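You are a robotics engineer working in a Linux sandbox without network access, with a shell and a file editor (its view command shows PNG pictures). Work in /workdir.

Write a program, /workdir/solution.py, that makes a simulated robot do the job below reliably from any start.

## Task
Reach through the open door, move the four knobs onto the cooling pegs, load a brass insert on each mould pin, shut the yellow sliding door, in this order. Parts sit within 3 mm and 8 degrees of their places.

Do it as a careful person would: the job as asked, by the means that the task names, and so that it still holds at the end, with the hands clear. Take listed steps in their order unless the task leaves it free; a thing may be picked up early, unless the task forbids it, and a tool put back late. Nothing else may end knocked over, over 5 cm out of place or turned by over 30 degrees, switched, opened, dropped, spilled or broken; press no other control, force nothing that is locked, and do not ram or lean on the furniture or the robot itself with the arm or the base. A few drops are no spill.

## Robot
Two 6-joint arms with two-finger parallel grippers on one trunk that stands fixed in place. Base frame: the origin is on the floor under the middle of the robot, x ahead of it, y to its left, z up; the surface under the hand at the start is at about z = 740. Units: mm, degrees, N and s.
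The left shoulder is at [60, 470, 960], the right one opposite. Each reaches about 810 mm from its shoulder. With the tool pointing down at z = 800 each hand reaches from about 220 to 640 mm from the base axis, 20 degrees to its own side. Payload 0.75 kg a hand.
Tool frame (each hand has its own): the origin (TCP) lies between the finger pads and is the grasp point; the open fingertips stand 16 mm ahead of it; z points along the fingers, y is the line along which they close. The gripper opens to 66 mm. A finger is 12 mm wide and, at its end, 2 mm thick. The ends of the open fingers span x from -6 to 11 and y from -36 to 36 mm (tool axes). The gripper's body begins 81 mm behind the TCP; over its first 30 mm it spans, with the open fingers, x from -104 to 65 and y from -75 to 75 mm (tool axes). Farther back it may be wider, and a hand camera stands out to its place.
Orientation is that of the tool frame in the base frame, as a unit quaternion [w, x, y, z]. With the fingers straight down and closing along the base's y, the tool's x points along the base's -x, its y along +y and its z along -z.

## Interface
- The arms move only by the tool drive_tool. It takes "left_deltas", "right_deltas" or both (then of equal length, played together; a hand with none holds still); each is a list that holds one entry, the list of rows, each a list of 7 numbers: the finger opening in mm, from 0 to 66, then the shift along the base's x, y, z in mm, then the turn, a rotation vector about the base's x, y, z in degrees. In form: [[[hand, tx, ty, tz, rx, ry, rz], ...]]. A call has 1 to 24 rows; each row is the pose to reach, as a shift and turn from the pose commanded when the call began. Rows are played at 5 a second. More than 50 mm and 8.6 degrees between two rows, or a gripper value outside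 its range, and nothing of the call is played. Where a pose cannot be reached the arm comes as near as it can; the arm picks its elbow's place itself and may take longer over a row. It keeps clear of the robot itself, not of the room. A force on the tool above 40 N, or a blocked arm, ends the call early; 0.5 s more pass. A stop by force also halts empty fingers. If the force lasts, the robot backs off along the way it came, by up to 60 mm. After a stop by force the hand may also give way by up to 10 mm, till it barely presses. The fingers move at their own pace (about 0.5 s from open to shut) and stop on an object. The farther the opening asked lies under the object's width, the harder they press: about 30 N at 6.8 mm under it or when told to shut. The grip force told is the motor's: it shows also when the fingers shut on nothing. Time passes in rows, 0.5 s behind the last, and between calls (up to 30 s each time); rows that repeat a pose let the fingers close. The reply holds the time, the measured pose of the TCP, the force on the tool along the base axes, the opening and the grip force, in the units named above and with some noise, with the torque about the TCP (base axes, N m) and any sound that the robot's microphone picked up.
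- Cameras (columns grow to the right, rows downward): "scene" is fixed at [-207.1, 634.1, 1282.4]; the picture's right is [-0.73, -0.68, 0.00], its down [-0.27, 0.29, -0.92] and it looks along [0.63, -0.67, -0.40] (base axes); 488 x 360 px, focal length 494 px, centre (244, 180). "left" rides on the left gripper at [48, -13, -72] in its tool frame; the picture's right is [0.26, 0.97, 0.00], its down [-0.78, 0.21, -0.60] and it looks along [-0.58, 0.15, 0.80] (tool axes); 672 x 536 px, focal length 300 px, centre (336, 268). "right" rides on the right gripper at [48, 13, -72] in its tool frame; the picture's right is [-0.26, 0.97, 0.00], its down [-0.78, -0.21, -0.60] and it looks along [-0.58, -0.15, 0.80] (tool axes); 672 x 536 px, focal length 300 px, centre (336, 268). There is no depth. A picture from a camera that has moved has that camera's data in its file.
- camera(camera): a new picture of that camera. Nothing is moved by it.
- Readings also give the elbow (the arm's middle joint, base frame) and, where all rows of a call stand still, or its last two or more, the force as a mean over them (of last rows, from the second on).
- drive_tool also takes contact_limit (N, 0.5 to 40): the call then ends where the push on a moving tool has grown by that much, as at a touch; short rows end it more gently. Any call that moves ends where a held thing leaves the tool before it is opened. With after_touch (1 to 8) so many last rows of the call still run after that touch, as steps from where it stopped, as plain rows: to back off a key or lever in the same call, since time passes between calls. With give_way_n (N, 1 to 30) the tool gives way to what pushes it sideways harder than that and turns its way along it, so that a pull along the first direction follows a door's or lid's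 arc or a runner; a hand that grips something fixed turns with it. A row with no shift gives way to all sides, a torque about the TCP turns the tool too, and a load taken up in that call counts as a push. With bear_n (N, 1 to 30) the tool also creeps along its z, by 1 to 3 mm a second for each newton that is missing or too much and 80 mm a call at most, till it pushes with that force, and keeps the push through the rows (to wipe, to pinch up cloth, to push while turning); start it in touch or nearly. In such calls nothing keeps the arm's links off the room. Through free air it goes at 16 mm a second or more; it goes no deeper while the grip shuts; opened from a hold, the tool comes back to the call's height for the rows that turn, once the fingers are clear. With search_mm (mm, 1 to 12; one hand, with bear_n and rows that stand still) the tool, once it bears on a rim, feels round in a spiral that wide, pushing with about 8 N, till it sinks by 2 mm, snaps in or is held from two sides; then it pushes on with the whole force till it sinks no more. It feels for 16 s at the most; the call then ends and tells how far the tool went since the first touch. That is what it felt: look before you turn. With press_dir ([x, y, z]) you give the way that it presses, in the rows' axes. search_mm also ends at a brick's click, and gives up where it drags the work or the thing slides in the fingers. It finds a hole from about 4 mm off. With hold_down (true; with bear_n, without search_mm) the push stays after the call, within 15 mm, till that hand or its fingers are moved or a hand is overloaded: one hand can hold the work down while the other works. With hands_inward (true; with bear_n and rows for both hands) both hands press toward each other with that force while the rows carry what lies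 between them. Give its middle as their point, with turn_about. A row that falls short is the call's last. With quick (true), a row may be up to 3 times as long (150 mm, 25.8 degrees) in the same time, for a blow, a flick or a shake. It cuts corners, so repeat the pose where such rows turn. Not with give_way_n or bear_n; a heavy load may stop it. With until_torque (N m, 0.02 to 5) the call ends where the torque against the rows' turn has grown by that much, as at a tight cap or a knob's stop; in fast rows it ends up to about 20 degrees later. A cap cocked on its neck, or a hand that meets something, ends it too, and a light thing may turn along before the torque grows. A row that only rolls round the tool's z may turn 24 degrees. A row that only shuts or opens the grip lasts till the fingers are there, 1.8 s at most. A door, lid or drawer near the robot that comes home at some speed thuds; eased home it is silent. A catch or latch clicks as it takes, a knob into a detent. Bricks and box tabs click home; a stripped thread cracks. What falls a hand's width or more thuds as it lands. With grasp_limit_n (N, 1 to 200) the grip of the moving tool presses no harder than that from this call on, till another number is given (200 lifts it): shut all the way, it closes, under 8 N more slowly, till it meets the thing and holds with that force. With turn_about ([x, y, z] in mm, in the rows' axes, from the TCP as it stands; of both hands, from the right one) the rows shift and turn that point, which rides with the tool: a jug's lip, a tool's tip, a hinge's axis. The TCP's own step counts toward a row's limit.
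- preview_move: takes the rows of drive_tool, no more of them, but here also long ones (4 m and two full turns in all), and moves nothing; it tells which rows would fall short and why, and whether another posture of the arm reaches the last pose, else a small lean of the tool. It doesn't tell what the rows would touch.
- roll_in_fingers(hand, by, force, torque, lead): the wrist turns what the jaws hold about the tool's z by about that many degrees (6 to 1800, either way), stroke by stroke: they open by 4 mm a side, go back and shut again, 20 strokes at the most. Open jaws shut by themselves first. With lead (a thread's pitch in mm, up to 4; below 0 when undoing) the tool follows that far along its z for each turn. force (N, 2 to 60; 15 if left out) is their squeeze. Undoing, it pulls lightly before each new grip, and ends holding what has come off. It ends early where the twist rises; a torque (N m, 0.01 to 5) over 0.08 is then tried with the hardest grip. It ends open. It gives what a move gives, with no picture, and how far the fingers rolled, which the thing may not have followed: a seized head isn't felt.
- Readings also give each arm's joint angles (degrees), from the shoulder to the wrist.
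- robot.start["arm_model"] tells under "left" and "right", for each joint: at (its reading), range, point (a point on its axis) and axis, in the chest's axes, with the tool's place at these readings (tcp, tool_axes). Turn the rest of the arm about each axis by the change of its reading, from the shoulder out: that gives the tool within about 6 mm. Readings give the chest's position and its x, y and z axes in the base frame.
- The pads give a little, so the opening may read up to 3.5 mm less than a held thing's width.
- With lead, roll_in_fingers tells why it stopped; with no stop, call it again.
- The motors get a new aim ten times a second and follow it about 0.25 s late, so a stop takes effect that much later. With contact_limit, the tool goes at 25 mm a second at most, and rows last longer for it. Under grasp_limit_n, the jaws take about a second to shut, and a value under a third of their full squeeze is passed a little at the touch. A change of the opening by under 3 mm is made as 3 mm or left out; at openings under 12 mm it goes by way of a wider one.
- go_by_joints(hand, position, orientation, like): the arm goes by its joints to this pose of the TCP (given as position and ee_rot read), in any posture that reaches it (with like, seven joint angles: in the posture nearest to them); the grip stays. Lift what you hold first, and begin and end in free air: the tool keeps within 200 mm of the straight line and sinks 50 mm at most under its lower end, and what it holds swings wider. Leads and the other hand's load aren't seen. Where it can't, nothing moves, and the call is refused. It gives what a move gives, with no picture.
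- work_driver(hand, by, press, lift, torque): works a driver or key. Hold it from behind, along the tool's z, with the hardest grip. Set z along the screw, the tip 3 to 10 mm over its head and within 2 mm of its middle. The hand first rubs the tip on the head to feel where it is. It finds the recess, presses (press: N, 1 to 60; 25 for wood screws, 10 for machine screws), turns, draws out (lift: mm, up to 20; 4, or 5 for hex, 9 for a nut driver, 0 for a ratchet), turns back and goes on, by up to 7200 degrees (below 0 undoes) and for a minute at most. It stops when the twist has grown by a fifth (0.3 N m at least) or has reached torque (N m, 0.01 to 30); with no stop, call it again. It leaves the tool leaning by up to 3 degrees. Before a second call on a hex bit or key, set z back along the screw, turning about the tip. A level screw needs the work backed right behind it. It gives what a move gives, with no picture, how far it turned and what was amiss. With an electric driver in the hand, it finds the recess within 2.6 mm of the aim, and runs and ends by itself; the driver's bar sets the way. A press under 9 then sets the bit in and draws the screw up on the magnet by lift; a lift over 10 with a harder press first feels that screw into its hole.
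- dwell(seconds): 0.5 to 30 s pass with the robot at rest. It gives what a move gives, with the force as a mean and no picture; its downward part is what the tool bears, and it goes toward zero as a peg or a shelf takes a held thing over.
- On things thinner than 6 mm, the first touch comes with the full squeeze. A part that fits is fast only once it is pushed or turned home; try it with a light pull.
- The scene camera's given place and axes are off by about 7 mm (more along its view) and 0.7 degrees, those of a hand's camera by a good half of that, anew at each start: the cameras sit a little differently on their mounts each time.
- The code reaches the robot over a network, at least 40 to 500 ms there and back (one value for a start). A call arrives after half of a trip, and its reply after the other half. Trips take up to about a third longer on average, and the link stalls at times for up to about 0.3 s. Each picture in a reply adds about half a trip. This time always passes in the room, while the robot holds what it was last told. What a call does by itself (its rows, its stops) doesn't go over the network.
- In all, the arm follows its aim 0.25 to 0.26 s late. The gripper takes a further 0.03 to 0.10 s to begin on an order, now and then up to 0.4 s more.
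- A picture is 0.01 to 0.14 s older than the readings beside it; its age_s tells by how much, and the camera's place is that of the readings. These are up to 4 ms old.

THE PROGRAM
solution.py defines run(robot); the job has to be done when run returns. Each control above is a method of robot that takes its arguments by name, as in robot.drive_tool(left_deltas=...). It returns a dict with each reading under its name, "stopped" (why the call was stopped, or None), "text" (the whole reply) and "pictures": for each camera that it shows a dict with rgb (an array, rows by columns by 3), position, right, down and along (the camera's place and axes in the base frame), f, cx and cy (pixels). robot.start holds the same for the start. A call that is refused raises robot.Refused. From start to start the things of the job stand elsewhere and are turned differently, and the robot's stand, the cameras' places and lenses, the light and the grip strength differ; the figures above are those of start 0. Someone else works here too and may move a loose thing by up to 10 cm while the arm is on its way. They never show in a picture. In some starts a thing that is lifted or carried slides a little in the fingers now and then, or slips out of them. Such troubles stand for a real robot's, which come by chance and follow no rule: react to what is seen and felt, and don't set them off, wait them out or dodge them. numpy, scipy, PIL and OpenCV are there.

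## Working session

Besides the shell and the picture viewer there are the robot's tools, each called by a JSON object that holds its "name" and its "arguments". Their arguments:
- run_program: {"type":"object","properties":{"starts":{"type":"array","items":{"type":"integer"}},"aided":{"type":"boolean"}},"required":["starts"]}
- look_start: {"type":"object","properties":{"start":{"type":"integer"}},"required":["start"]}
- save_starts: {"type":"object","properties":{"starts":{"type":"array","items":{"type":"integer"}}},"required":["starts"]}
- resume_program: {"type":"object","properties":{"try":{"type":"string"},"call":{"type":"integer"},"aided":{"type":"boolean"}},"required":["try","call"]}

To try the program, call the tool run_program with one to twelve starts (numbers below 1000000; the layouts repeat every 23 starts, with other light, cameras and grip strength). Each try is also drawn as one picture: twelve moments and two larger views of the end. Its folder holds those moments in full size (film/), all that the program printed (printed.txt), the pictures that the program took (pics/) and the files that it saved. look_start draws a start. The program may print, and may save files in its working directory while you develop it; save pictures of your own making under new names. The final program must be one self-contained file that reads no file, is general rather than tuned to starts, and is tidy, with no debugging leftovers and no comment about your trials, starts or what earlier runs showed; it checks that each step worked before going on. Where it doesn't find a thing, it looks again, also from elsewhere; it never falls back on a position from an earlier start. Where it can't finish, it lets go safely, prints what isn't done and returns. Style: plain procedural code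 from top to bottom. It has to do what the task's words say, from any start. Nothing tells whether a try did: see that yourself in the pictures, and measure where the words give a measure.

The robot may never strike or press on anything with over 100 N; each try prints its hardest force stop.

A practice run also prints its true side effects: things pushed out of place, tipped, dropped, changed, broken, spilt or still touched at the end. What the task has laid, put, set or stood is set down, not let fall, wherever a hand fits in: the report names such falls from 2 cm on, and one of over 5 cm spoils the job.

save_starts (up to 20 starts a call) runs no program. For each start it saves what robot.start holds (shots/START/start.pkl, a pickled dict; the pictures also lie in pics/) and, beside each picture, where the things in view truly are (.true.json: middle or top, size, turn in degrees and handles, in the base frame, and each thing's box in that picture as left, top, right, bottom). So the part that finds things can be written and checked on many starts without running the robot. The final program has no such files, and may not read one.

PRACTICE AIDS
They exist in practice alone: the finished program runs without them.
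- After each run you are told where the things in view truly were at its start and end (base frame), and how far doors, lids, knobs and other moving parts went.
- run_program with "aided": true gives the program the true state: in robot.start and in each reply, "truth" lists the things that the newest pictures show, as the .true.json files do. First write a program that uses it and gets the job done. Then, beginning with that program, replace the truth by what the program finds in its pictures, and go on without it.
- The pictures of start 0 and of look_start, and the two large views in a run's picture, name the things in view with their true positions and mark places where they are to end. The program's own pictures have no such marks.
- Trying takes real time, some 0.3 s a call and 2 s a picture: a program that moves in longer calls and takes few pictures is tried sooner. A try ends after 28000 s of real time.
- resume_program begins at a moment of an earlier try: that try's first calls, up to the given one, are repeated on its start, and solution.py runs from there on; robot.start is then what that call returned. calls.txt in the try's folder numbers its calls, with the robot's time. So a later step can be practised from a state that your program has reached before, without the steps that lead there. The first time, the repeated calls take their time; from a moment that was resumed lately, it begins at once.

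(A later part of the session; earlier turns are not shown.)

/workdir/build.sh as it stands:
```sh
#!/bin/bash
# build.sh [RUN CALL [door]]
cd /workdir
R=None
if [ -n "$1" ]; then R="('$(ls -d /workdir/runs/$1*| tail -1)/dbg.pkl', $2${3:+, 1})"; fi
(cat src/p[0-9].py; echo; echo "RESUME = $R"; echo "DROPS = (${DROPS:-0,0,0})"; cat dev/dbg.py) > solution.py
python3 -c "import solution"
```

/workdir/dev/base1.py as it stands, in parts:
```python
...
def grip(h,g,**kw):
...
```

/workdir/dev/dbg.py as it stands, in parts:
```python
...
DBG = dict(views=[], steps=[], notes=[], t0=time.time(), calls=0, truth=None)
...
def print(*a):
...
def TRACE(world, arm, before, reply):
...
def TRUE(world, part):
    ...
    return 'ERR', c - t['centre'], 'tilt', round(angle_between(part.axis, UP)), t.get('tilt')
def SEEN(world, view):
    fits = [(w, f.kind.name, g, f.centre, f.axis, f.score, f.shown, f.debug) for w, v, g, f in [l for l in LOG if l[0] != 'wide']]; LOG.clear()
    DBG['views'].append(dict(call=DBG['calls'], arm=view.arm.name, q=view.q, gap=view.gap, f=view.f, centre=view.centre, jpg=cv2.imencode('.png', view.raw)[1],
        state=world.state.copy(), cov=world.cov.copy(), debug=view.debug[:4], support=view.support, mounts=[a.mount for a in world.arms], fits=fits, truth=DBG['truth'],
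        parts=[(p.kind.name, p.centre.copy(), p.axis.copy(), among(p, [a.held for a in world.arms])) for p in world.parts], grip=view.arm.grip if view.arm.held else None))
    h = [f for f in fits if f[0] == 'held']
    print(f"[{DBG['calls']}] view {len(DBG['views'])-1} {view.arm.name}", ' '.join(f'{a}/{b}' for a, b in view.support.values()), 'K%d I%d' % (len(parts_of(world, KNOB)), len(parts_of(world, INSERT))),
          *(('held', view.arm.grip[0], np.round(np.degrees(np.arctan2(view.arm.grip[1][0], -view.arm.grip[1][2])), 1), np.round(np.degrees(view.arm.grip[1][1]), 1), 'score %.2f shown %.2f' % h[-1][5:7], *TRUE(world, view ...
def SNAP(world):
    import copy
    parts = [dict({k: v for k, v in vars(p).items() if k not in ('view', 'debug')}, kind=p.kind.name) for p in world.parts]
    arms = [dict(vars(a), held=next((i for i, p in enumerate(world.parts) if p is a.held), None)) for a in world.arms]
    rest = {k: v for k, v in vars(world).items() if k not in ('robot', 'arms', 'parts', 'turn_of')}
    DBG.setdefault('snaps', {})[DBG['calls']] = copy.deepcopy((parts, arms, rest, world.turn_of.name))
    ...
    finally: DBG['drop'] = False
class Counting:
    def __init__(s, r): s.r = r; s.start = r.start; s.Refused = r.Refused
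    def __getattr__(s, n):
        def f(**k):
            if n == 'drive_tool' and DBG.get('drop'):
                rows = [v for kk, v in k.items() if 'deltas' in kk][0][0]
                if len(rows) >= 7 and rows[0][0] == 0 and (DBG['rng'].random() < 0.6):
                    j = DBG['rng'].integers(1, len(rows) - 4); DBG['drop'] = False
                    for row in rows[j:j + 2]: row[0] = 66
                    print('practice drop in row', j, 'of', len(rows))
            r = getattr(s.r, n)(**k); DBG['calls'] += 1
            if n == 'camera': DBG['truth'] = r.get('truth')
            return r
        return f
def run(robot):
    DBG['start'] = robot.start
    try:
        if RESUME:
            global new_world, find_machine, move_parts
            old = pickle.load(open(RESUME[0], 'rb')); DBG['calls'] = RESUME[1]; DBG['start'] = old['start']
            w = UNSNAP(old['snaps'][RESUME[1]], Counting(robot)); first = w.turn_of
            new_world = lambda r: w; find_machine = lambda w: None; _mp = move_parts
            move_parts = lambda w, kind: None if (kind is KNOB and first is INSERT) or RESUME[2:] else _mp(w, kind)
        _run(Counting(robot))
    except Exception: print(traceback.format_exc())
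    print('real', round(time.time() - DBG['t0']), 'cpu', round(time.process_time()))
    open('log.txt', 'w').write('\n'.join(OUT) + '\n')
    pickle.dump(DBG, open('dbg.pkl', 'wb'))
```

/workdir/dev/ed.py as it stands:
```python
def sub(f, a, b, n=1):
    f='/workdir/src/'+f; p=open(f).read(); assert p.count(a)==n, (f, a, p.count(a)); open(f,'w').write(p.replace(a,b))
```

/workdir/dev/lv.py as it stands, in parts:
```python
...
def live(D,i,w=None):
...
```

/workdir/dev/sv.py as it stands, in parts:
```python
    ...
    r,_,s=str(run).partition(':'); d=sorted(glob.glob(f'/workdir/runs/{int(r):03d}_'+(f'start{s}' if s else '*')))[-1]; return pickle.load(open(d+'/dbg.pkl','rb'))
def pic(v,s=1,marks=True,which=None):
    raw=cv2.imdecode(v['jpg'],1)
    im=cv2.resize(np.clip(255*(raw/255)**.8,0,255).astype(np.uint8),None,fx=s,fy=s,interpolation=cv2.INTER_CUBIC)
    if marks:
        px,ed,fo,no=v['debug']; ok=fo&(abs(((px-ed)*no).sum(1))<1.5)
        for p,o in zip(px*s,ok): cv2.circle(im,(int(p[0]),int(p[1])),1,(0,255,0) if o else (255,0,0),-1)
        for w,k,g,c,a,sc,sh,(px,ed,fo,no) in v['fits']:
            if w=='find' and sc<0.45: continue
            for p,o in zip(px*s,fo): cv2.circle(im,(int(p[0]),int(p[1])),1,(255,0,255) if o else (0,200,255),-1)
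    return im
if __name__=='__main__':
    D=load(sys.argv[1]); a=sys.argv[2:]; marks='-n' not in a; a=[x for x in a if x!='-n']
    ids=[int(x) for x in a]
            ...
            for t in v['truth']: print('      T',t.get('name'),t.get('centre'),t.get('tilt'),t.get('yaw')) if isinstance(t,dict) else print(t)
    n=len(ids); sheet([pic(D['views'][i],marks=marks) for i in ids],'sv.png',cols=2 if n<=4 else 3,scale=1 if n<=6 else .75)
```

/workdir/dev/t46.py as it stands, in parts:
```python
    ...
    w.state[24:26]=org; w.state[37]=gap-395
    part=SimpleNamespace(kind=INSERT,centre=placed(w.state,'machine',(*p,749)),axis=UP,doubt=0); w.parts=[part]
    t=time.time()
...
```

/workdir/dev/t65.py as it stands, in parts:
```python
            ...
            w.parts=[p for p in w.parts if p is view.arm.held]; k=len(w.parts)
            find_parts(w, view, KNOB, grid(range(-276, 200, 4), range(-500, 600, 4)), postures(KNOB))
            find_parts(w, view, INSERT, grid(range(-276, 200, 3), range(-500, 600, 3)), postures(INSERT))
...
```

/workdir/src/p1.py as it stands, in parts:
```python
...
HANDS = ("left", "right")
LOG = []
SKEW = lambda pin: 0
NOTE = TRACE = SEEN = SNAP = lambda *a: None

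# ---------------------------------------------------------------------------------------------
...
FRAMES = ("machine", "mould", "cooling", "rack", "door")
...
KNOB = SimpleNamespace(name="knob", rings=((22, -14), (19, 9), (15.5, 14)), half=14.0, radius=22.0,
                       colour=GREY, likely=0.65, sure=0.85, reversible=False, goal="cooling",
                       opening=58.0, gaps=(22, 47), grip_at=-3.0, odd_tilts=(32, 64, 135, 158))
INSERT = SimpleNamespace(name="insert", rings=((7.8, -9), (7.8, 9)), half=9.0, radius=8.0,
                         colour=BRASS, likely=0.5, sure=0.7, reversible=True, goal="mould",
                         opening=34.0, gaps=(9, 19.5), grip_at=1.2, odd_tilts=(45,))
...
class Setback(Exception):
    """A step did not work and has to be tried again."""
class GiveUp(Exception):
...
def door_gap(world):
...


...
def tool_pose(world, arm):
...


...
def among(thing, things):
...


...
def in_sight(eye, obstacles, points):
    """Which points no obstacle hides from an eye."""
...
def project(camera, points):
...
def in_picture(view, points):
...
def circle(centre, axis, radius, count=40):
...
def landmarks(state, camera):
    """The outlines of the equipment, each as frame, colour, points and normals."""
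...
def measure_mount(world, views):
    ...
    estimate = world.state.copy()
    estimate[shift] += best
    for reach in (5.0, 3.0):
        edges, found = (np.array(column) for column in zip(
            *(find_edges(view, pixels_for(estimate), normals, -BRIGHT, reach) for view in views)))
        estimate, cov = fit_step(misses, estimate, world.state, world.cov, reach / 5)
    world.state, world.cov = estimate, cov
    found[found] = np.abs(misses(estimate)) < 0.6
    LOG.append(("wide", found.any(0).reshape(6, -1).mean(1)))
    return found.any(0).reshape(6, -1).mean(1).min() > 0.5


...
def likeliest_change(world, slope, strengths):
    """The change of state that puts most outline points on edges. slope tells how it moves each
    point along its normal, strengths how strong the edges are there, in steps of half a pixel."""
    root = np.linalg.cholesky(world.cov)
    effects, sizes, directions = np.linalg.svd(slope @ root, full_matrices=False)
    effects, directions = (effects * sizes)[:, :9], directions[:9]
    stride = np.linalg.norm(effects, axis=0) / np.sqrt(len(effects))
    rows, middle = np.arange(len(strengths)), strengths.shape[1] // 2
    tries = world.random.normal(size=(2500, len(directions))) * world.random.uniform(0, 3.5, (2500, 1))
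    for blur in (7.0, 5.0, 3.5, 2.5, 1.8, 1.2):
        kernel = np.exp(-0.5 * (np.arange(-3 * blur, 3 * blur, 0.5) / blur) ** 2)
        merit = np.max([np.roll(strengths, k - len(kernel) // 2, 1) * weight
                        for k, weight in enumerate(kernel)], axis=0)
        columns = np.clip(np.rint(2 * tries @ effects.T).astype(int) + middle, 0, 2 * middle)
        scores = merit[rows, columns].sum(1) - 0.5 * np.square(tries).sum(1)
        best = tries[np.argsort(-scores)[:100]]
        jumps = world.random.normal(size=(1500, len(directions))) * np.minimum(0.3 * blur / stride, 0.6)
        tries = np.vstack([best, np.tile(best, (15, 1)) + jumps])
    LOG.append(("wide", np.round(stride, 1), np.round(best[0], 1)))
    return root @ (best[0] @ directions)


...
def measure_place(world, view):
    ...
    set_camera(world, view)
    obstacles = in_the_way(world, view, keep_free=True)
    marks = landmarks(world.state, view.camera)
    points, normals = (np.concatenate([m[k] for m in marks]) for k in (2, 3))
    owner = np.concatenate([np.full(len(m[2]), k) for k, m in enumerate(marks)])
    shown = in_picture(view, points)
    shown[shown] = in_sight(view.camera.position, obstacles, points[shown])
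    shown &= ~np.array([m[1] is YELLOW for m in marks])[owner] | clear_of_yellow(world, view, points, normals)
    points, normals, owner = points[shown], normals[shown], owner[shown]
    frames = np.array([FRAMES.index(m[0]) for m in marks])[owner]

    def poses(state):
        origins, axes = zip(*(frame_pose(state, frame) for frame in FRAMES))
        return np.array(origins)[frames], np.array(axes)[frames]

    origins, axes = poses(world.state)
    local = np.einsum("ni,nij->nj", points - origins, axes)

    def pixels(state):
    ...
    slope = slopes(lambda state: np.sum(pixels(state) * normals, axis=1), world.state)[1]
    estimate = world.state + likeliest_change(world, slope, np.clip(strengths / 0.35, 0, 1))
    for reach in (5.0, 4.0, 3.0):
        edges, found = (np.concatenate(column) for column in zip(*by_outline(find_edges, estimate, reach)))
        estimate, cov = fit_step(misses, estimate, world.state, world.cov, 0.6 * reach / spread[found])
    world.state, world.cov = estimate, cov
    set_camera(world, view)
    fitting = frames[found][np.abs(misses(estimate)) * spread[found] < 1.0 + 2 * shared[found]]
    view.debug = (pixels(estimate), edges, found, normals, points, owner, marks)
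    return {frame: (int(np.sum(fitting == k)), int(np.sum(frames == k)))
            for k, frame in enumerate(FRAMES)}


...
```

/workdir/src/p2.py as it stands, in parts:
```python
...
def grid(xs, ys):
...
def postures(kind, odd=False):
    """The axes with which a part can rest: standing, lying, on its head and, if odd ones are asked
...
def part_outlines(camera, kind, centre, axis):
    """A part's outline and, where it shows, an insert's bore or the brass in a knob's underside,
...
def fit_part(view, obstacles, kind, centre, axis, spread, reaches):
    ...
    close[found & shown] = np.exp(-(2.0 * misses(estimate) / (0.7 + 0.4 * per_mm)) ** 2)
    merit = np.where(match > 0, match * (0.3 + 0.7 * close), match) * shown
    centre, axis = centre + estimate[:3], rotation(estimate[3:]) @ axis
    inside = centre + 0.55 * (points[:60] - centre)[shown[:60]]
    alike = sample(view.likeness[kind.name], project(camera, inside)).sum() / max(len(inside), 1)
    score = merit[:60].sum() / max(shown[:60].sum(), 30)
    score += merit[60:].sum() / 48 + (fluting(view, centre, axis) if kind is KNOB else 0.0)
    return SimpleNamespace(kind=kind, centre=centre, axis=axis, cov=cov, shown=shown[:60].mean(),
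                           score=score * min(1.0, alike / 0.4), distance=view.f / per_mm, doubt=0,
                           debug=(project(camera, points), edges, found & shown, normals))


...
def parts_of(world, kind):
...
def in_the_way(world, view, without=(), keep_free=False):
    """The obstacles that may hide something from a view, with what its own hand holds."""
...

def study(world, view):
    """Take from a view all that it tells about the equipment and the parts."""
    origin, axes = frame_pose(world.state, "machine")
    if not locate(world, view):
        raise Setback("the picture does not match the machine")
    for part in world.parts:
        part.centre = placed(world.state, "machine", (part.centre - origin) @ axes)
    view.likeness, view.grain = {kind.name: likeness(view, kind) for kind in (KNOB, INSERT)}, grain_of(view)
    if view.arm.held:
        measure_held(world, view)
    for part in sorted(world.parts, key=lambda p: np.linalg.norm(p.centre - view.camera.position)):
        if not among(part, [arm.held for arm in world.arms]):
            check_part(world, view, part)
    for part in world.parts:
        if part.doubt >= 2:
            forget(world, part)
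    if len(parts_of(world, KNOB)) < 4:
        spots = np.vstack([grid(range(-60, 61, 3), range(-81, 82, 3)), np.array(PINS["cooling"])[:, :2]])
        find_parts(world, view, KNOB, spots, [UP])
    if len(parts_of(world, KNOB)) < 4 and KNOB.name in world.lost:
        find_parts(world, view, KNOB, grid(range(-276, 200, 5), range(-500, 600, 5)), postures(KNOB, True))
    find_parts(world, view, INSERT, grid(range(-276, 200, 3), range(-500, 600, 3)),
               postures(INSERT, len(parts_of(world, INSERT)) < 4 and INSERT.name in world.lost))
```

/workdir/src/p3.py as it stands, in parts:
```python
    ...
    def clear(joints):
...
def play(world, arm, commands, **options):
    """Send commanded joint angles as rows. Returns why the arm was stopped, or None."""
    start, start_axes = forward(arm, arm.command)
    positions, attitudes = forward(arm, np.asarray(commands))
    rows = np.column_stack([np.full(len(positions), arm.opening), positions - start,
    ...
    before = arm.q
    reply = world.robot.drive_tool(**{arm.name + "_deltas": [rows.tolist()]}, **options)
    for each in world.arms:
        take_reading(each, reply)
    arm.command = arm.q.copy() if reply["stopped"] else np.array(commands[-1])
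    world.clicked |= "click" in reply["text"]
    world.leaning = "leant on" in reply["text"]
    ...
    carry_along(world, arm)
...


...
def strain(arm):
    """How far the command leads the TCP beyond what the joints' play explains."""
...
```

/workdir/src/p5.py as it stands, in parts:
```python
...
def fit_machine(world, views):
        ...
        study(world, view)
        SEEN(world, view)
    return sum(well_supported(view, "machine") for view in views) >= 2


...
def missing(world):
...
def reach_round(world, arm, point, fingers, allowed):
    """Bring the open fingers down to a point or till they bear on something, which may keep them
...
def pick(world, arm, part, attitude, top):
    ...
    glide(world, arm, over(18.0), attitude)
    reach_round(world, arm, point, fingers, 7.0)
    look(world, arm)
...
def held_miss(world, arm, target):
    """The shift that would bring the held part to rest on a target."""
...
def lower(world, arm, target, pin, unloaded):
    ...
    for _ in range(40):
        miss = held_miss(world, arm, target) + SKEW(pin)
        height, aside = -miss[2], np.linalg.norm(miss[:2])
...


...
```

```bash
cd /workdir/dev && cat t47.py t50.py; python3 sv.py 25:26 75 79 80 81 -n | grep -v "T " | cut -c1-200; python3 t50.py 25:26 341 396 | cut -c1-220
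```

```text
from lv import *
D=load(sys.argv[1]); a,b=int(sys.argv[2]),int(sys.argv[3])
for v in D['views']:
    if a-8<=v['call']<=b+150: print(v['call'],[t['centre'] for t in v['truth'] if 'door' in t['name']],v['state'][24:26],(395+v['state'][37]).round(1),end='; ')
print()
for c,name,before,q,cmd,gap,force,stop,t in D['steps']:
    if a<=c<=b:
        i=max(i for i,v in enumerate(D['views']) if v['call']<=c); w,view,v=live(D,i); arm=w.arms[name=='right']; arm.q=q; arm.command=cmd; arm.gap=gap
        p,ax=tool_pose(w,arm); C,R=hand_spheres(arm,gap); P=p+C@ax.T; d=distance_to(solids(w,w.parts),P)-R; k=d.argmin()
        print(c,in_machine(w,p+ax@GRIP_POINT).round(1),'strain',strain(arm).round(1),'F',force,'room %.1f'%d[k],C[k],in_machine(w,P[k]).round(0),gap,'STOP' if stop else '')
from lv import *
D=load(sys.argv[1]); a,b=int(sys.argv[2]),int(sys.argv[3])
for c,name,before,q,cmd,gap,force,stop,t in D['steps']:
    if a<=c<=b:
        i=max(i for i,v in enumerate(D['views']) if v['call']<=c); w,view,v=live(D,i); arm=w.arms[name=='right']; arm.q=q; arm.command=cmd; arm.gap=gap; arm.held=None
        el,wr,p,ax=chain(arm,true_joints(w,arm)); C,R=hand_spheres(arm,gap); C=C[-12:];R=R[-12:]
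        P=np.vstack([p+C@ax.T,np.linspace(wr,el,6)]); R=np.append(R,[38]*5+[48]); d=distance_to(solids(w,w.parts),P)-R; k=d.argmin()
        print(c,'tcp',p.round(),'wrist',wr.round(),'elbow',el.round(),'read wrist',chain(arm,q)[1].round(),'room %.1f'%d[k],k,P[k].round(),q.round(),cmd-q)
print(arm.lengths)
75 call 341 left gap 34.0 state [-0.2 -0.6  0.5  1.6 -0.   0.4  5.5 -3.5 -5.4  0.   0.4  0.3] [ 470.3 -112.3   -0.7   -1.    -0.8   -0.    -0.6   -0.5   -0.2    0.1    0.2   -0.1   -0.2   -0.    -0.1]
     check insert [371.6  75.6 748.9] -> [371.5  74.6 749. ] [-0.01, -0.0, 1.0] 1.40 1.00
79 call 383 left gap 34.0 state [-0.2 -0.6  0.7  1.4 -0.1  0.6  5.5 -3.5 -5.4  0.   0.4  0.3] [ 470.3 -112.2   -0.7   -0.8   -1.6    0.    -0.6   -0.5   -0.2    0.2    0.2   -0.1    0.2   -0.    -0.1]
     check insert [371.4  74.6 749. ] -> [371.5  74.7 749. ] [-0.01, -0.0, 1.0] 1.39 1.00
80 call 391 left gap 32.7 state [-0.2 -0.6  0.7  1.3 -0.2  0.7  5.5 -3.5 -5.4  0.   0.4  0.3] [ 470.3 -112.2   -0.7   -0.9   -1.6    0.    -0.6   -0.5   -0.2   -0.5    0.3   -0.1    0.2   -0.3   -0.1]
81 call 398 left gap 14.0 state [-0.2 -0.7  0.7  1.3 -0.3  0.7  5.5 -3.5 -5.4  0.   0.4  0.3] [ 470.2 -112.2   -0.7   -0.5   -1.1    0.    -0.6   -0.5   -0.2   -0.6    0.3   -0.1    0.2   -0.2   -0.1]
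     held insert [369.3  79.3 776.1] -> [369.6  80.  777.6] [0.04, -0.06, 1.0] 1.02 1.00
342 tcp [365.  74. 777.] wrist [239.  51. 930.] elbow [ 156.  245. 1144.] read wrist [238.  49. 927.] room 2.8 6 [356.  72. 916.] [ 67.  42.  93. -57.  50. 116.] [-0.   0.5 -0.3 -0.1  0.  -0. ]
343 tcp [366.  73. 772.] wrist [239.  49. 925.] elbow [ 157.  242. 1139.] read wrist [238.  47. 921.] room 2.9 6 [357.  70. 911.] [ 67.  44.  92. -57.  50. 116.] [-0.3  0.7 -0.1  0.1 -0.1  0. ]
344 tcp [366.  74. 768.] wrist [240.  48. 920.] elbow [ 158.  240. 1136.] read wrist [239.  47. 917.] room 2.6 6 [357.  70. 906.] [ 67.  44.  92. -57.  50. 116.] [-0.3  1.  -0.4 -0.2  0.1 -0.2]
345 tcp [366.  73. 768.] wrist [239.  47. 920.] elbow [ 158.  239. 1135.] read wrist [238.  45. 916.] room 3.7 6 [356.  69. 906.] [ 67.  45.  92. -57.  51. 116.] [-0.4  1.4 -0.4 -0.  -0.4 -0.1]
346 tcp [367.  72. 768.] wrist [238.  45. 918.] elbow [ 157.  238. 1134.] read wrist [237.  43. 915.] room 4.7 6 [356.  68. 906.] [ 67.  45.  91. -58.  51. 117.] [-0.6  1.3 -0.3  0.3 -0.3 -0.4]
347 tcp [367.  72. 768.] wrist [238.  44. 917.] elbow [ 157.  237. 1133.] read wrist [237.  42. 914.] room 5.8 6 [355.  67. 906.] [ 68.  45.  91. -58.  52. 117.] [-0.8  1.2 -0.2 -0.1 -0.4 -0. ]
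348 tcp [366.  72. 768.] wrist [238.  43. 918.] elbow [ 157.  237. 1132.] read wrist [237.  42. 914.] room 5.8 6 [355.  67. 906.] [ 68.  45.  91. -58.  52. 117.] [-0.  -0.   0.  -0.1 -0.1  0. ]
349 tcp [366.  72. 768.] wrist [238.  43. 918.] elbow [ 157.  237. 1132.] read wrist [237.  42. 914.] room 5.7 6 [355.  67. 906.] [ 68.  45.  91. -57.  52. 117.] [ 0.   0.   0.  -0.1  0.   0. ]
350 tcp [352.  72. 768.] wrist [228.  44. 922.] elbow [ 151.  238. 1137.] read wrist [227.  42. 919.] room 15.6 6 [345.  65. 907.] [ 69.  44.  92. -55.  52. 115.] [ 0.1 -2.5 -0.  -0.5  2.   0.7]
351 tcp [366.  68. 796.] wrist [240.  51. 950.] elbow [ 153.  253. 1154.] read wrist [239.  48. 947.] room 2.6 6 [358.  69. 934.] [ 67.  40.  93. -55.  50. 113.] [-0.2 -1.1  0.6 -0.1  1.4  0.2]
353 tcp [365.  75. 780.] wrist [239.  53. 934.] elbow [ 155.  247. 1147.] read wrist [238.  51. 930.] room 2.1 6 [356.  73. 919.] [ 67.  42.  93. -57.  50. 115.] [ 0.2  1.1 -0.1 -0.1  0.4  0.3]
354 tcp [365.  74. 774.] wrist [238.  51. 927.] elbow [ 156.  244. 1142.] read wrist [238.  49. 924.] room 3.0 6 [356.  72. 913.] [ 67.  43.  93. -57.  50. 116.] [ 0.1  0.7 -0.4  0.   0.2 -0.3]
355 tcp [366.  73. 769.] wrist [239.  50. 922.] elbow [ 158.  241. 1138.] read wrist [239.  48. 919.] room 2.3 6 [357.  71. 907.] [ 67.  44.  92. -57.  49. 116.] [-0.1  0.8 -0.4  0.1  0.3 -0.1]
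356 tcp [366.  72. 768.] wrist [240.  48. 921.] elbow [ 158.  240. 1136.] read wrist [239.  46. 917.] room 2.8 6 [357.  70. 906.] [ 67.  44.  92. -57.  50. 116.] [ 0.1  1.2 -0.1 -0.3 -0.1  0.1]
357 tcp [366.  72. 768.] wrist [239.  46. 919.] elbow [ 158.  239. 1135.] read wrist [238.  44. 916.] room 4.1 6 [356.  68. 906.] [ 67.  45.  91. -57.  51. 117.] [-0.1  1.2 -0.1 -0.1 -0.5 -0.2]
358 tcp [366.  72. 768.] wrist [239.  46. 920.] elbow [ 157.  239. 1135.] read wrist [238.  44. 916.] room 4.4 6 [356.  68. 906.] [ 67.  45.  91. -57.  51. 116.] [-0.   0.  -0.  -0.  -0.   0.1]
359 tcp [366.  72. 768.] wrist [239.  47. 920.] elbow [ 157.  239. 1135.] read wrist [238.  45. 916.] room 4.2 6 [356.  68. 906.] [ 67.  45.  92. -57.  50. 116.] [ 0.   0.1 -0.1  0.   0.1  0. ]
360 tcp [355.  73. 776.] wrist [230.  47. 930.] elbow [ 151.  243. 1143.] read wrist [229.  45. 927.] room 12.5 6 [347.  68. 915.] [ 68.  43.  93. -55.  51. 114.] [ 0.3 -1.8 -0.  -0.2  1.   0.6]
361 tcp [366.  73. 798.] wrist [241.  51. 951.] elbow [ 153.  253. 1155.] read wrist [240.  49. 948.] room 1.2 6 [358.  71. 936.] [ 67.  40.  93. -55.  51. 112.] [ 0.  -1.   0.7 -0.3  0.   0.4]
363 tcp [366.  75. 781.] wrist [240.  53. 934.] elbow [ 156.  247. 1146.] read wrist [239.  50. 931.] room 1.1 6 [357.  74. 919.] [ 67.  42.  93. -57.  50. 116.] [ 0.2  1.1  0.4 -0.2 -0.2 -0. ]
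364 tcp [367.  74. 775.] wrist [240.  51. 928.] elbow [ 157.  244. 1142.] read wrist [240.  49. 925.] room 1.5 6 [357.  72. 913.] [ 67.  43.  93. -57.  50. 116.] [ 0.2  0.7 -0.4  0.2 -0.1 -0. ]
365 tcp [366.  74. 768.] wrist [240.  50. 921.] elbow [ 158.  241. 1137.] read wrist [239.  48. 918.] room 2.2 6 [357.  71. 907.] [ 67.  44.  92. -57.  50. 116.] [ 0.2  0.6 -0.3  0.1 -0.  -0.3]
366 tcp [366.  72. 768.] wrist [239.  49. 920.] elbow [ 158.  240. 1136.] read wrist [239.  46. 917.] room 3.4 6 [356.  69. 906.] [ 67.  44.  92. -57.  50. 116.] [ 0.   1.4 -0.5  0.  -0.2  0.1]
367 tcp [366.  72. 768.] wrist [238.  47. 919.] elbow [ 157.  239. 1135.] read wrist [238.  45. 916.] room 4.4 6 [356.  69. 906.] [ 67.  45.  91. -58.  51. 117.] [-0.3  1.9 -0.2 -0.  -0.8 -0.4]
368 tcp [367.  71. 768.] wrist [238.  46. 919.] elbow [ 157.  238. 1134.] read wrist [238.  43. 915.] room 5.0 6 [355.  68. 906.] [ 67.  45.  91. -58.  51. 117.] [-0.5  1.3 -0.2 -0.1 -1.2 -0. ]
369 tcp [366.  72. 768.] wrist [238.  45. 919.] elbow [ 157.  238. 1134.] read wrist [237.  43. 915.] room 5.4 6 [355.  68. 906.] [ 67.  45.  91. -58.  51. 117.] [-0.1 -0.   0.  -0.1 -0.3  0.1]
370 tcp [366.  72. 768.] wrist [238.  45. 918.] elbow [ 157.  238. 1134.] read wrist [237.  43. 915.] room 5.4 6 [355.  68. 906.] [ 67.  45.  91. -57.  51. 117.] [ 0.  -0.   0.  -0.1 -0.1  0.3]
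371 tcp [355.  75. 777.] wrist [229.  44. 929.] elbow [ 151.  241. 1141.] read wrist [229.  42. 926.] room 14.0 6 [346.  66. 915.] [ 68.  43.  92. -55.  53. 114.] [ 0.2 -1.9  0.3 -0.3  0.3  1. ]
372 tcp [366.  74. 797.] wrist [240.  51. 950.] elbow [ 153.  253. 1154.] read wrist [239.  48. 947.] room 1.9 6 [357.  72. 936.] [ 67.  40.  93. -55.  51. 113.] [-0.2 -1.   0.5 -0.1 -0.4 -0.1]
374 tcp [366.  76. 781.] wrist [240.  53. 934.] elbow [ 156.  247. 1146.] read wrist [240.  51. 931.] room 0.8 6 [357.  74. 919.] [ 67.  42.  93. -57.  50. 115.] [-0.   1.1 -0.7 -0.2 -0.2  0.2]
375 tcp [365.  73. 774.] wrist [238.  51. 927.] elbow [ 156.  244. 1142.] read wrist [238.  49. 924.] room 3.1 6 [356.  72. 913.] [ 67.  43.  93. -57.  49. 116.] [-0.   0.8 -1.   0.4  0.2 -0.7]
376 tcp [367.  73. 769.] wrist [240.  50. 921.] elbow [ 158.  241. 1138.] read wrist [240.  48. 918.] room 1.8 6 [358.  71. 907.] [ 67.  44.  92. -57.  49. 116.] [-0.1  0.6 -0.1 -0.1 -0.2  0.3]
377 tcp [367.  72. 768.] wrist [240.  48. 920.] elbow [ 158.  240. 1136.] read wrist [239.  46. 917.] room 2.8 6 [357.  70. 907.] [ 67.  44.  92. -57.  50. 116.] [ 0.   1.3 -0.2 -0.  -0.7  0. ]
378 tcp [367.  72. 768.] wrist [240.  48. 920.] elbow [ 158.  240. 1136.] read wrist [239.  46. 917.] room 3.0 6 [357.  70. 906.] [ 67.  44.  92. -58.  50. 117.] [ 0.1  1.5 -0.5  0.2 -0.6 -0.2]
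379 tcp [367.  72. 768.] wrist [240.  48. 920.] elbow [ 158.  240. 1136.] read wrist [239.  46. 917.] room 3.0 6 [357.  69. 907.] [ 67.  44.  92. -57.  50. 116.] [ 0.   0.   0.1 -0.3 -0.2  0.5]
380 tcp [367.  73. 768.] wrist [240.  48. 921.] elbow [ 158.  240. 1136.] read wrist [239.  46. 917.] room 3.2 6 [357.  68. 907.] [ 67.  44.  92. -57.  50. 115.] [ 0.   0.   0.  -0.1 -0.1  0.7]
381 tcp [357.  75. 782.] wrist [232.  48. 935.] elbow [ 151.  245. 1146.] read wrist [231.  45. 932.] room 10.6 6 [349.  68. 920.] [ 68.  42.  93. -55.  52. 113.] [ 0.3 -1.3  0.1 -0.   0.3  0.5]
382 tcp [365.  76. 797.] wrist [240.  51. 950.] elbow [ 153.  253. 1155.] read wrist [239.  49. 947.] room 1.9 6 [357.  72. 936.] [ 67.  40.  93. -55.  52. 112.] [-0.2 -1.   0.5 -0.3 -0.6  0.4]
384 tcp [367.  72. 783.] wrist [240.  51. 936.] elbow [ 156.  247. 1146.] read wrist [239.  48. 933.] room 1.9 6 [357.  72. 921.] [ 67.  42.  93. -57.  50. 116.] [-0.2  1.1 -0.1 -0.1 -0.2 -0.1]
385 tcp [366.  74. 777.] wrist [240.  52. 930.] elbow [ 157.  245. 1144.] read wrist [239.  50. 928.] room 1.4 6 [357.  73. 916.] [ 67.  42.  93. -57.  49. 116.] [-0.1  0.9  0.   0.1  0.2 -0.3]
386 tcp [366.  73. 771.] wrist [240.  51. 924.] elbow [ 158.  242. 1140.] read wrist [240.  48. 922.] room 1.8 6 [358.  71. 909.] [ 67.  43.  92. -57.  49. 116.] [ 0.1  0.7 -0.2 -0.3  0.1  0.5]
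387 tcp [366.  74. 767.] wrist [240.  51. 921.] elbow [ 158.  241. 1138.] read wrist [240.  48. 918.] room 1.5 6 [358.  72. 906.] [ 67.  44.  92. -57.  49. 116.] [-0.2  1.1 -0.6 -0.1 -0.3  0.4]
388 tcp [366.  73. 767.] wrist [240.  49. 920.] elbow [ 158.  240. 1136.] read wrist [239.  47. 917.] room 2.5 6 [357.  71. 906.] [ 67.  44.  92. -57.  50. 116.] [-0.4  1.3 -0.8  0.1 -0.7 -0.3]
389 tcp [366.  73. 767.] wrist [239.  47. 919.] elbow [ 158.  239. 1135.] read wrist [239.  45. 916.] room 3.5 6 [356.  70. 905.] [ 67.  44.  92. -57.  50. 117.] [-0.5  1.2 -0.2 -0.1 -1.2  0.1]
390 tcp [365.  73. 767.] wrist [238.  47. 919.] elbow [ 157.  239. 1135.] read wrist [238.  44. 916.] room 4.5 6 [355.  70. 906.] [ 67.  45.  91. -57.  51. 117.] [-0.1 -0.1  0.1 -0.1 -0.5  0. ]
392 tcp [364.  75. 761.] wrist [238.  47. 914.] elbow [ 158.  237. 1132.] read wrist [238.  45. 911.] room 4.3 6 [356.  69. 900.] [ 67.  45.  91. -57.  51. 116.] [-0.1 -0.7  0.1 -0.5 -0.5  1.1]
393 tcp [364.  74. 760.] wrist [237.  45. 912.] elbow [ 158.  235. 1130.] read wrist [237.  43. 909.] room 5.9 6 [355.  67. 898.] [ 67.  46.  91. -57.  51. 116.] [-0.4  0.6 -0.4 -0.2 -0.9  0.9]
394 tcp [364.  74. 760.] wrist [237.  44. 911.] elbow [ 158.  234. 1129.] read wrist [237.  42. 908.] room 6.4 11 [275.  41. 784.] [ 68.  46.  91. -57.  52. 115.] [-0.7  0.5 -0.2 -0.2 -1.4  0.5]
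395 tcp [364.  75. 760.] wrist [237.  44. 911.] elbow [ 158.  234. 1129.] read wrist [236.  41. 908.] room 6.4 11 [275.  42. 784.] [ 68.  46.  91. -57.  52. 115.] [-0.1  0.  -0.  -0.  -0.3  0.1]
396 tcp [364.  74. 760.] wrist [237.  44. 911.] elbow [ 158.  234. 1129.] read wrist [236.  41. 908.] room 6.3 11 [274.  41. 784.] [ 68.  46.  91. -57.  52. 115.] [-0.1 -0.  -0.   0.  -0.3  0. ]
[305.9 300.  199.7]
```

View /workdir/pics/sv.png

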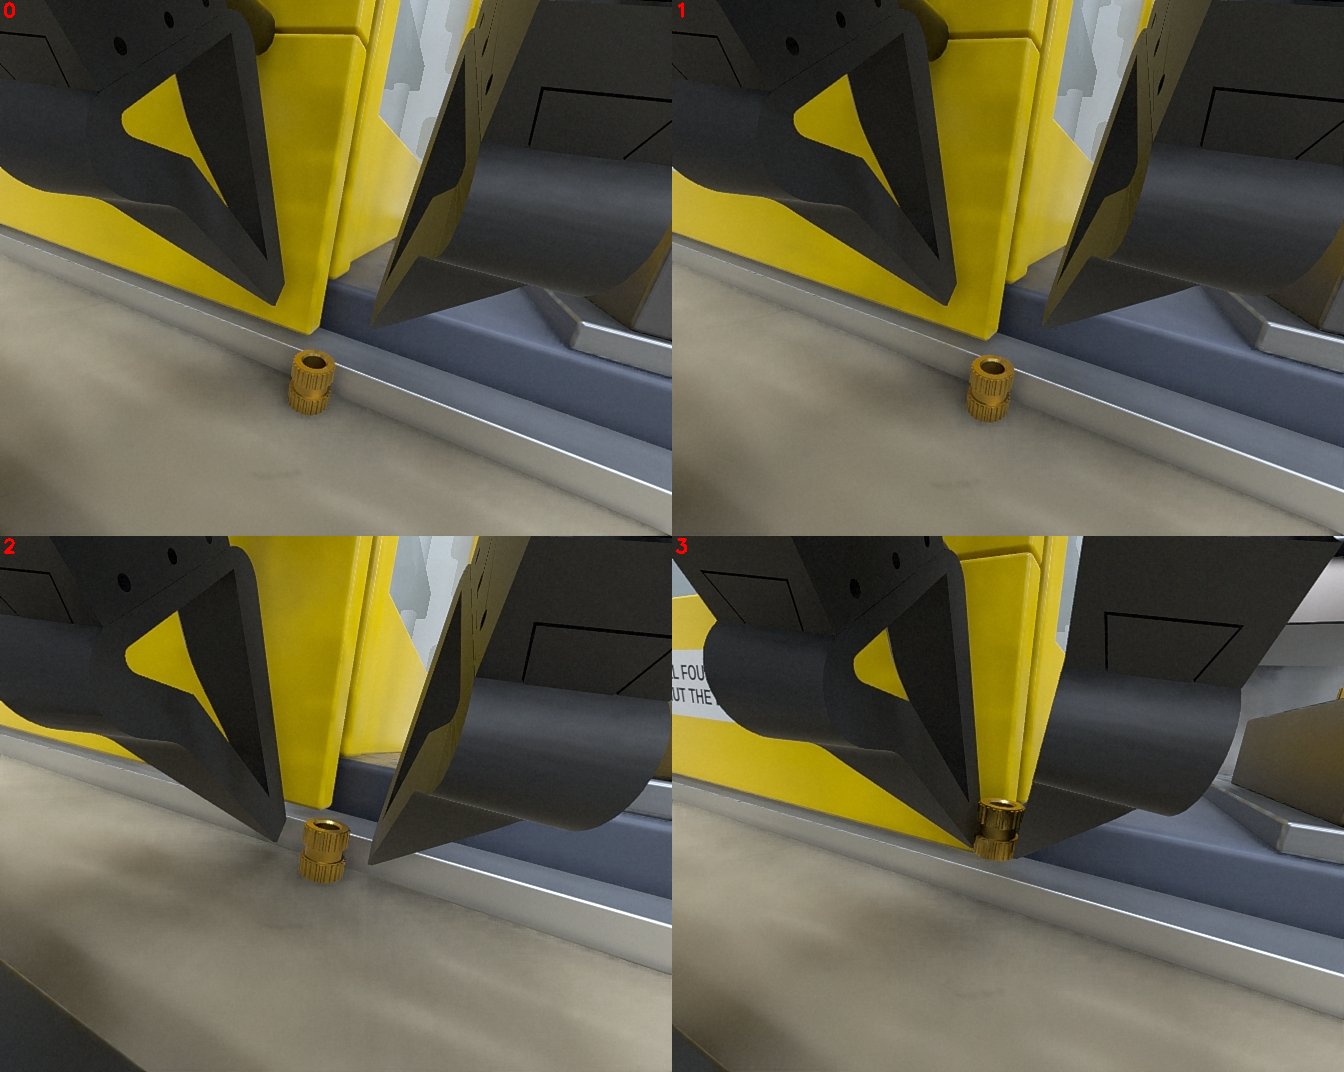

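```bash
cd /workdir && cp -r src dev/src_hooks && cp dev/dbg.py dev/dbg_hooks.py && cat dev/ed.py dev/off.py && cd dev && python3 - <<'EOF'
from ed import sub
import re
sub('p1.py', '''LOG = []
SKEW = lambda pin: 0
NOTE = TRACE = SEEN = SNAP = lambda *a: None
''', '')
sub('p1.py', '''    LOG.append(("wide", found.any(0).reshape(6, -1).mean(1)))
''', '')
sub('p1.py', '''    LOG.append(("wide", np.round(stride, 1), np.round(best[0], 1)))
''', '')
sub('p1.py', '''    view.debug = (pixels(estimate), edges, found, normals, points, owner, marks)
''', '')
sub('p1.py', '''    points, normals, owner = points[shown], normals[shown], owner[shown]
''', '''    if not shown.any():
        return dict.fromkeys(FRAMES, (0, 0))
    points, normals, owner = points[shown], normals[shown], owner[shown]
''')
sub('p2.py', '''doubt=0,
                           debug=(project(camera, points), edges, found & shown, normals))''', 'doubt=0)')
for f in ('p2.py','p3.py','p5.py'):
    s=open('/workdir/src/'+f).read()
    s=re.sub(r'\n *(LOG\.append|NOTE|TRACE|SNAP)\(.*', '', s)
    open('/workdir/src/'+f,'w').write(s)
sub('p3.py', '''    try:
        study(world, view)
    finally:
        SEEN(world, view)
''', '''    study(world, view)
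''')
sub('p5.py', '''        SEEN(world, view)
''', '')
sub('p5.py', ' + SKEW(pin)', '')
sub('p5.py', 'reach_round(world, arm, point, fingers, 7.0)', 'reach_round(world, arm, point, fingers, 9.0)')
sub('p3.py', '''    reply = world.robot.drive_tool(**{arm.name + "_deltas": [rows.tolist()]}, **options)
''', '''    try:
        reply = world.robot.drive_tool(**{arm.name + "_deltas": [rows.tolist()]}, **options)
    except world.robot.Refused as refusal:
        raise Setback(f"a move of the {arm.name} arm was refused: {refusal}") from refusal
''')
EOF
cd /workdir; grep -nE "LOG|NOTE|TRACE|SEEN|SNAP|SKEW\(|debug" src/*.py; cat src/p[0-9].py > /tmp/all.py; python3 -m pyflakes /tmp/all.py 2>&1 | head; awk 'length>110' /tmp/all.py | wc -l; awk 'length>120' /tmp/all.py | wc -l
grep -l "not where it was\|otherwise than" runs/02[0-4]*/log.txt runs/01[5-9]*/log.txt
```

```text
def sub(f, a, b, n=1):
    f='/workdir/src/'+f; p=open(f).read(); assert p.count(a)==n, (f, a, p.count(a)); open(f,'w').write(p.replace(a,b))
import sys,pickle,time,json,glob
import numpy as np
from geo import sheet,draw,pics,Image,cv2
from types import SimpleNamespace
for f in sorted(glob.glob('/workdir/src/p[0-9].py')): exec(compile(open(f).read(),f,'exec'))
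np.set_printoptions(precision=2,suppress=True,linewidth=170)
def start(s): return pickle.load(open(f'/workdir/shots/{s}/start.pkl','rb'))
def truth(s):
    th={}
    for c in ['scene','left','right']:
        for t in json.load(open(f'/workdir/shots/{s}/pics/000_{c}.true.json'))['things']: th[(t['name'],tuple(t['centre']))]=t
    return list(th.values())
def show(view,s=1):
    im=cv2.resize(np.clip(255*(view.rgb/255)**.75,0,255).astype(np.uint8),None,fx=s,fy=s,interpolation=cv2.INTER_CUBIC)
    if hasattr(view,'free'):
        cs,_=cv2.findContours(view.free,cv2.RETR_LIST,cv2.CHAIN_APPROX_NONE)
        for c in cs: draw(im,c[::3,0]+.5,(0,200,255),s)
    if hasattr(view,'debug'):
        px,ed,fo,no=view.debug[:4]; ok=fo&(abs(((px-ed)*no).sum(1))<1.5)
        for p,o in zip(px*s,ok): cv2.circle(im,(int(p[0]),int(p[1])),1,(0,255,0) if o else (255,0,0),-1)
    return im
python3.13: No module named pyflakes
9
0
runs/022_start28/log.txt
runs/023_start11/log.txt
runs/023_start15/log.txt
runs/023_start4/log.txt
runs/023_start6/log.txt
runs/024_start4/log.txtgrep: runs/01[5-9]*/log.txt: No such file or directory
```

```bash
cd /workdir && python3 - <<'EOF'
s=open('dev/dbg_hooks.py').read()
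a=s.index('def SEEN('); b=s.index('def SNAP(')
s=s[:a]+'''LOG = []
def SEEN(world, view):
    fits = [(w, f.kind.name, g, f.centre, f.axis, f.score, f.shown, None) for w, g, f in LOG]; LOG.clear()
    DBG['views'].append(dict(call=DBG['calls'], arm=view.arm.name, q=view.q, gap=view.gap, f=view.f, centre=view.centre, jpg=cv2.imencode('.png', view.raw)[1],
        state=world.state.copy(), cov=world.cov.copy(), support=view.support, mounts=[a.mount for a in world.arms], fits=fits, truth=DBG['truth'],
        parts=[(p.kind.name, p.centre.copy(), p.axis.copy(), among(p, [a.held for a in world.arms])) for p in world.parts], grip=view.arm.grip if view.arm.held else None))
    h = view.arm.held
    print(f"[{DBG['calls']}] view {len(DBG['views'])-1} {view.arm.name}", ' '.join(f'{a}/{b}' for a, b in view.support.values()), 'K%d I%d' % (len(parts_of(world, KNOB)), len(parts_of(world, INSERT))),
          *(('held', view.arm.grip[0], np.round(np.degrees(np.arctan2(view.arm.grip[1][0], -view.arm.grip[1][2])), 1), np.round(np.degrees(view.arm.grip[1][1]), 1), 'score %.2f shown %.2f' % (h.score, h.shown), *TRUE(world, h)) if h else ()))
def wrap(name, before=None, after=None, always=None):
    f = globals()[name]
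    def g(*a, **k):
        if before: before(*a)
        try: r = f(*a, **k)
        finally:
            if always: always(*a)
        if after: after(r, *a)
        return r
    globals()[name] = g
def top(name):
    f = globals()[name]
    def g(world, *a):
        if sys._getframe(1).f_code.co_name in ('move_parts', 'shut_door'): SNAP(world)
        return f(world, *a)
    globals()[name] = g
import sys
wrap('study', always=SEEN)
wrap('best_fit', after=lambda f, w, v, o, kind, near, axes: LOG.append(('check' if sys._getframe(2).f_code.co_name == 'check_part' else 'find', near, f)))
wrap('measure_held', after=lambda r, w, v: LOG.append(('held', v.arm.held.centre, v.arm.held)))
wrap('play', before=lambda w, arm, c: DBG.update(before=arm.q), after=lambda r, w, arm, c: TRACE(w, arm, DBG['before'], DBG['reply']))
wrap('next_job', after=lambda j, w, k: j[0] < np.inf and NOTE('job', j[0], j[1].name, j[2].kind.name, j[2].centre, j[2].axis, j[5], j[3][:, 2]))
wrap('roomy_grip', after=lambda r, w, arm, part, *a: NOTE('grip', r[0].opening, r[1] - part.centre))
wrap('reach_round', always=lambda w, arm, point, f, al: NOTE('at grip', point - tool_pose(w, arm)[0] - tool_pose(w, arm)[1] @ f.pad, arm.force))
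wrap('set_fingers', after=lambda r, w, arm, o: o == 0 and NOTE('gap', arm.gap))
wrap('choose_target', after=lambda r, *a: NOTE('put', r[0], r[2], r[1][:, 2]))
wrap('lower', after=lambda r, w, arm, t, *a: NOTE('lower', held_miss(w, arm, t), strain(arm), arm.force))
wrap('door_job', after=lambda r, w, g: NOTE('door', r[0].name, r[1][:, 2], r[2], door_gap(w)))
wrap('push_door', after=lambda r, w, arm, g: NOTE('slid', door_gap(w), arm.force, arm.gap, w.clicked))
wrap('move_door', after=lambda r, w, g: NOTE('door seen', r, door_gap(w)))
wrap('look_again', before=lambda w, parts: parts and NOTE('look again', *[p.centre for p in parts]))
wrap('search', before=lambda w: NOTE('search', [k.name for k in missing(w)]))
'''+s[b:]
s=s.replace("class Counting:", "for name in ('put', 'next_job', 'search', 'confirm', 'move_door'): top(name)\nclass Counting:")
s=s.replace("r = getattr(s.r, n)(**k); DBG['calls'] += 1", "r = DBG['reply'] = getattr(s.r, n)(**k); DBG['calls'] += 1")
s=s.replace("    pickle.dump(DBG", "    DBG.pop('reply', 0); pickle.dump(DBG")
open('dev/dbg.py','w').write(s)
s=open('dev/sv.py').read()
a=s.index('    if marks:'); b=s.index('    return im')
s=s[:a]+'''    if marks:
        import lv
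        w,view,_=lv.live(D,i); P=np.concatenate([m[2] for m in lv.landmarks(w.state,view.camera)]); P=P[lv.in_picture(view,P)]; P=P[lv.in_sight(view.camera.position,lv.in_the_way(w,view),P)]
        for p in lv.project(view.camera,P)*s: cv2.circle(im,(int(p[0]),int(p[1])),1,(0,255,0),-1)
        for wh,k,g,c,a,sc,sh,_ in v['fits']:
            if wh=='find' and sc<0.45: continue
            for o in lv.part_outlines(view.camera,lv.KNOB if k=='knob' else lv.INSERT,c,a):
                for p in lv.project(view.camera,o[1])*s: cv2.circle(im,(int(p[0]),int(p[1])),1,(255,0,255),-1)
'''+s[b:]
s=s.replace("def pic(v,s=1,marks=True,which=None):\n","def pic(D,i,s=1,marks=True):\n    v=D['views'][i]\n").replace("pic(D['views'][i],marks=marks)","pic(D,i,marks=marks)")
open('dev/sv.py','w').write(s)
s=open('dev/t65.py').read().replace("grid(range(-276, 200, 4), range(-500, 600, 4)), postures(KNOB))","grid(range(-276, 200, 5), range(-500, 600, 5)), postures(KNOB, True))")
open('dev/t65.py','w').write(s)
EOF
./build.sh && cd dev && python3 sv.py 26:32 14 15 | head -5 && (timeout 500 python3 t65.py 23:1 23:11 > /tmp/a.txt 2>&1 & timeout 500 python3 t65.py 23:15 23:17 > /tmp/b.txt 2>&1; wait; cat /tmp/a.txt /tmp/b.txt)
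```

```text
14 call 149 left gap 53.5 state [-1.4  0.4 -0.4  1.9  1.4 -4.3  5.9 -1.3 -8.9 -0.1  0.3  0.3] [477.1  -8.6   0.5   0.    0.2  -0.1  -0.2   0.   -0.3  -0.1   1.   -0.2   0.6   1.7  -0.1]
     check knob [ 284.6 -166.6  767.7] -> [ 285.5 -167.1  766.1] [0.0, 0.0, 1.0] 1.14 1.00
     check insert [ 398.4 -121.3  763. ] -> [ 398.2 -119.9  763. ] [-0.0, 0.0, 1.0] 1.18 1.00
      T fluted knob [282.0, -95.0, 766.0] 0 -123.0
      T brass insert [329.0, -59.0, 749.0] 0 -52.0
23:1 checked 33 {'knob': 9, 'insert': 7} 75s
23:11 checked 34 {'knob': 6, 'insert': 9} 88s
23:15 checked 50 {'knob': 7, 'insert': 12} 96s
23:17 24 find knob [515.5 -46.3 849.1] [ 0. -0. -1.] 1.07 0.82 [  6. 180.]
23:17 checked 49 {'knob': 10, 'insert': 16} 125s
```

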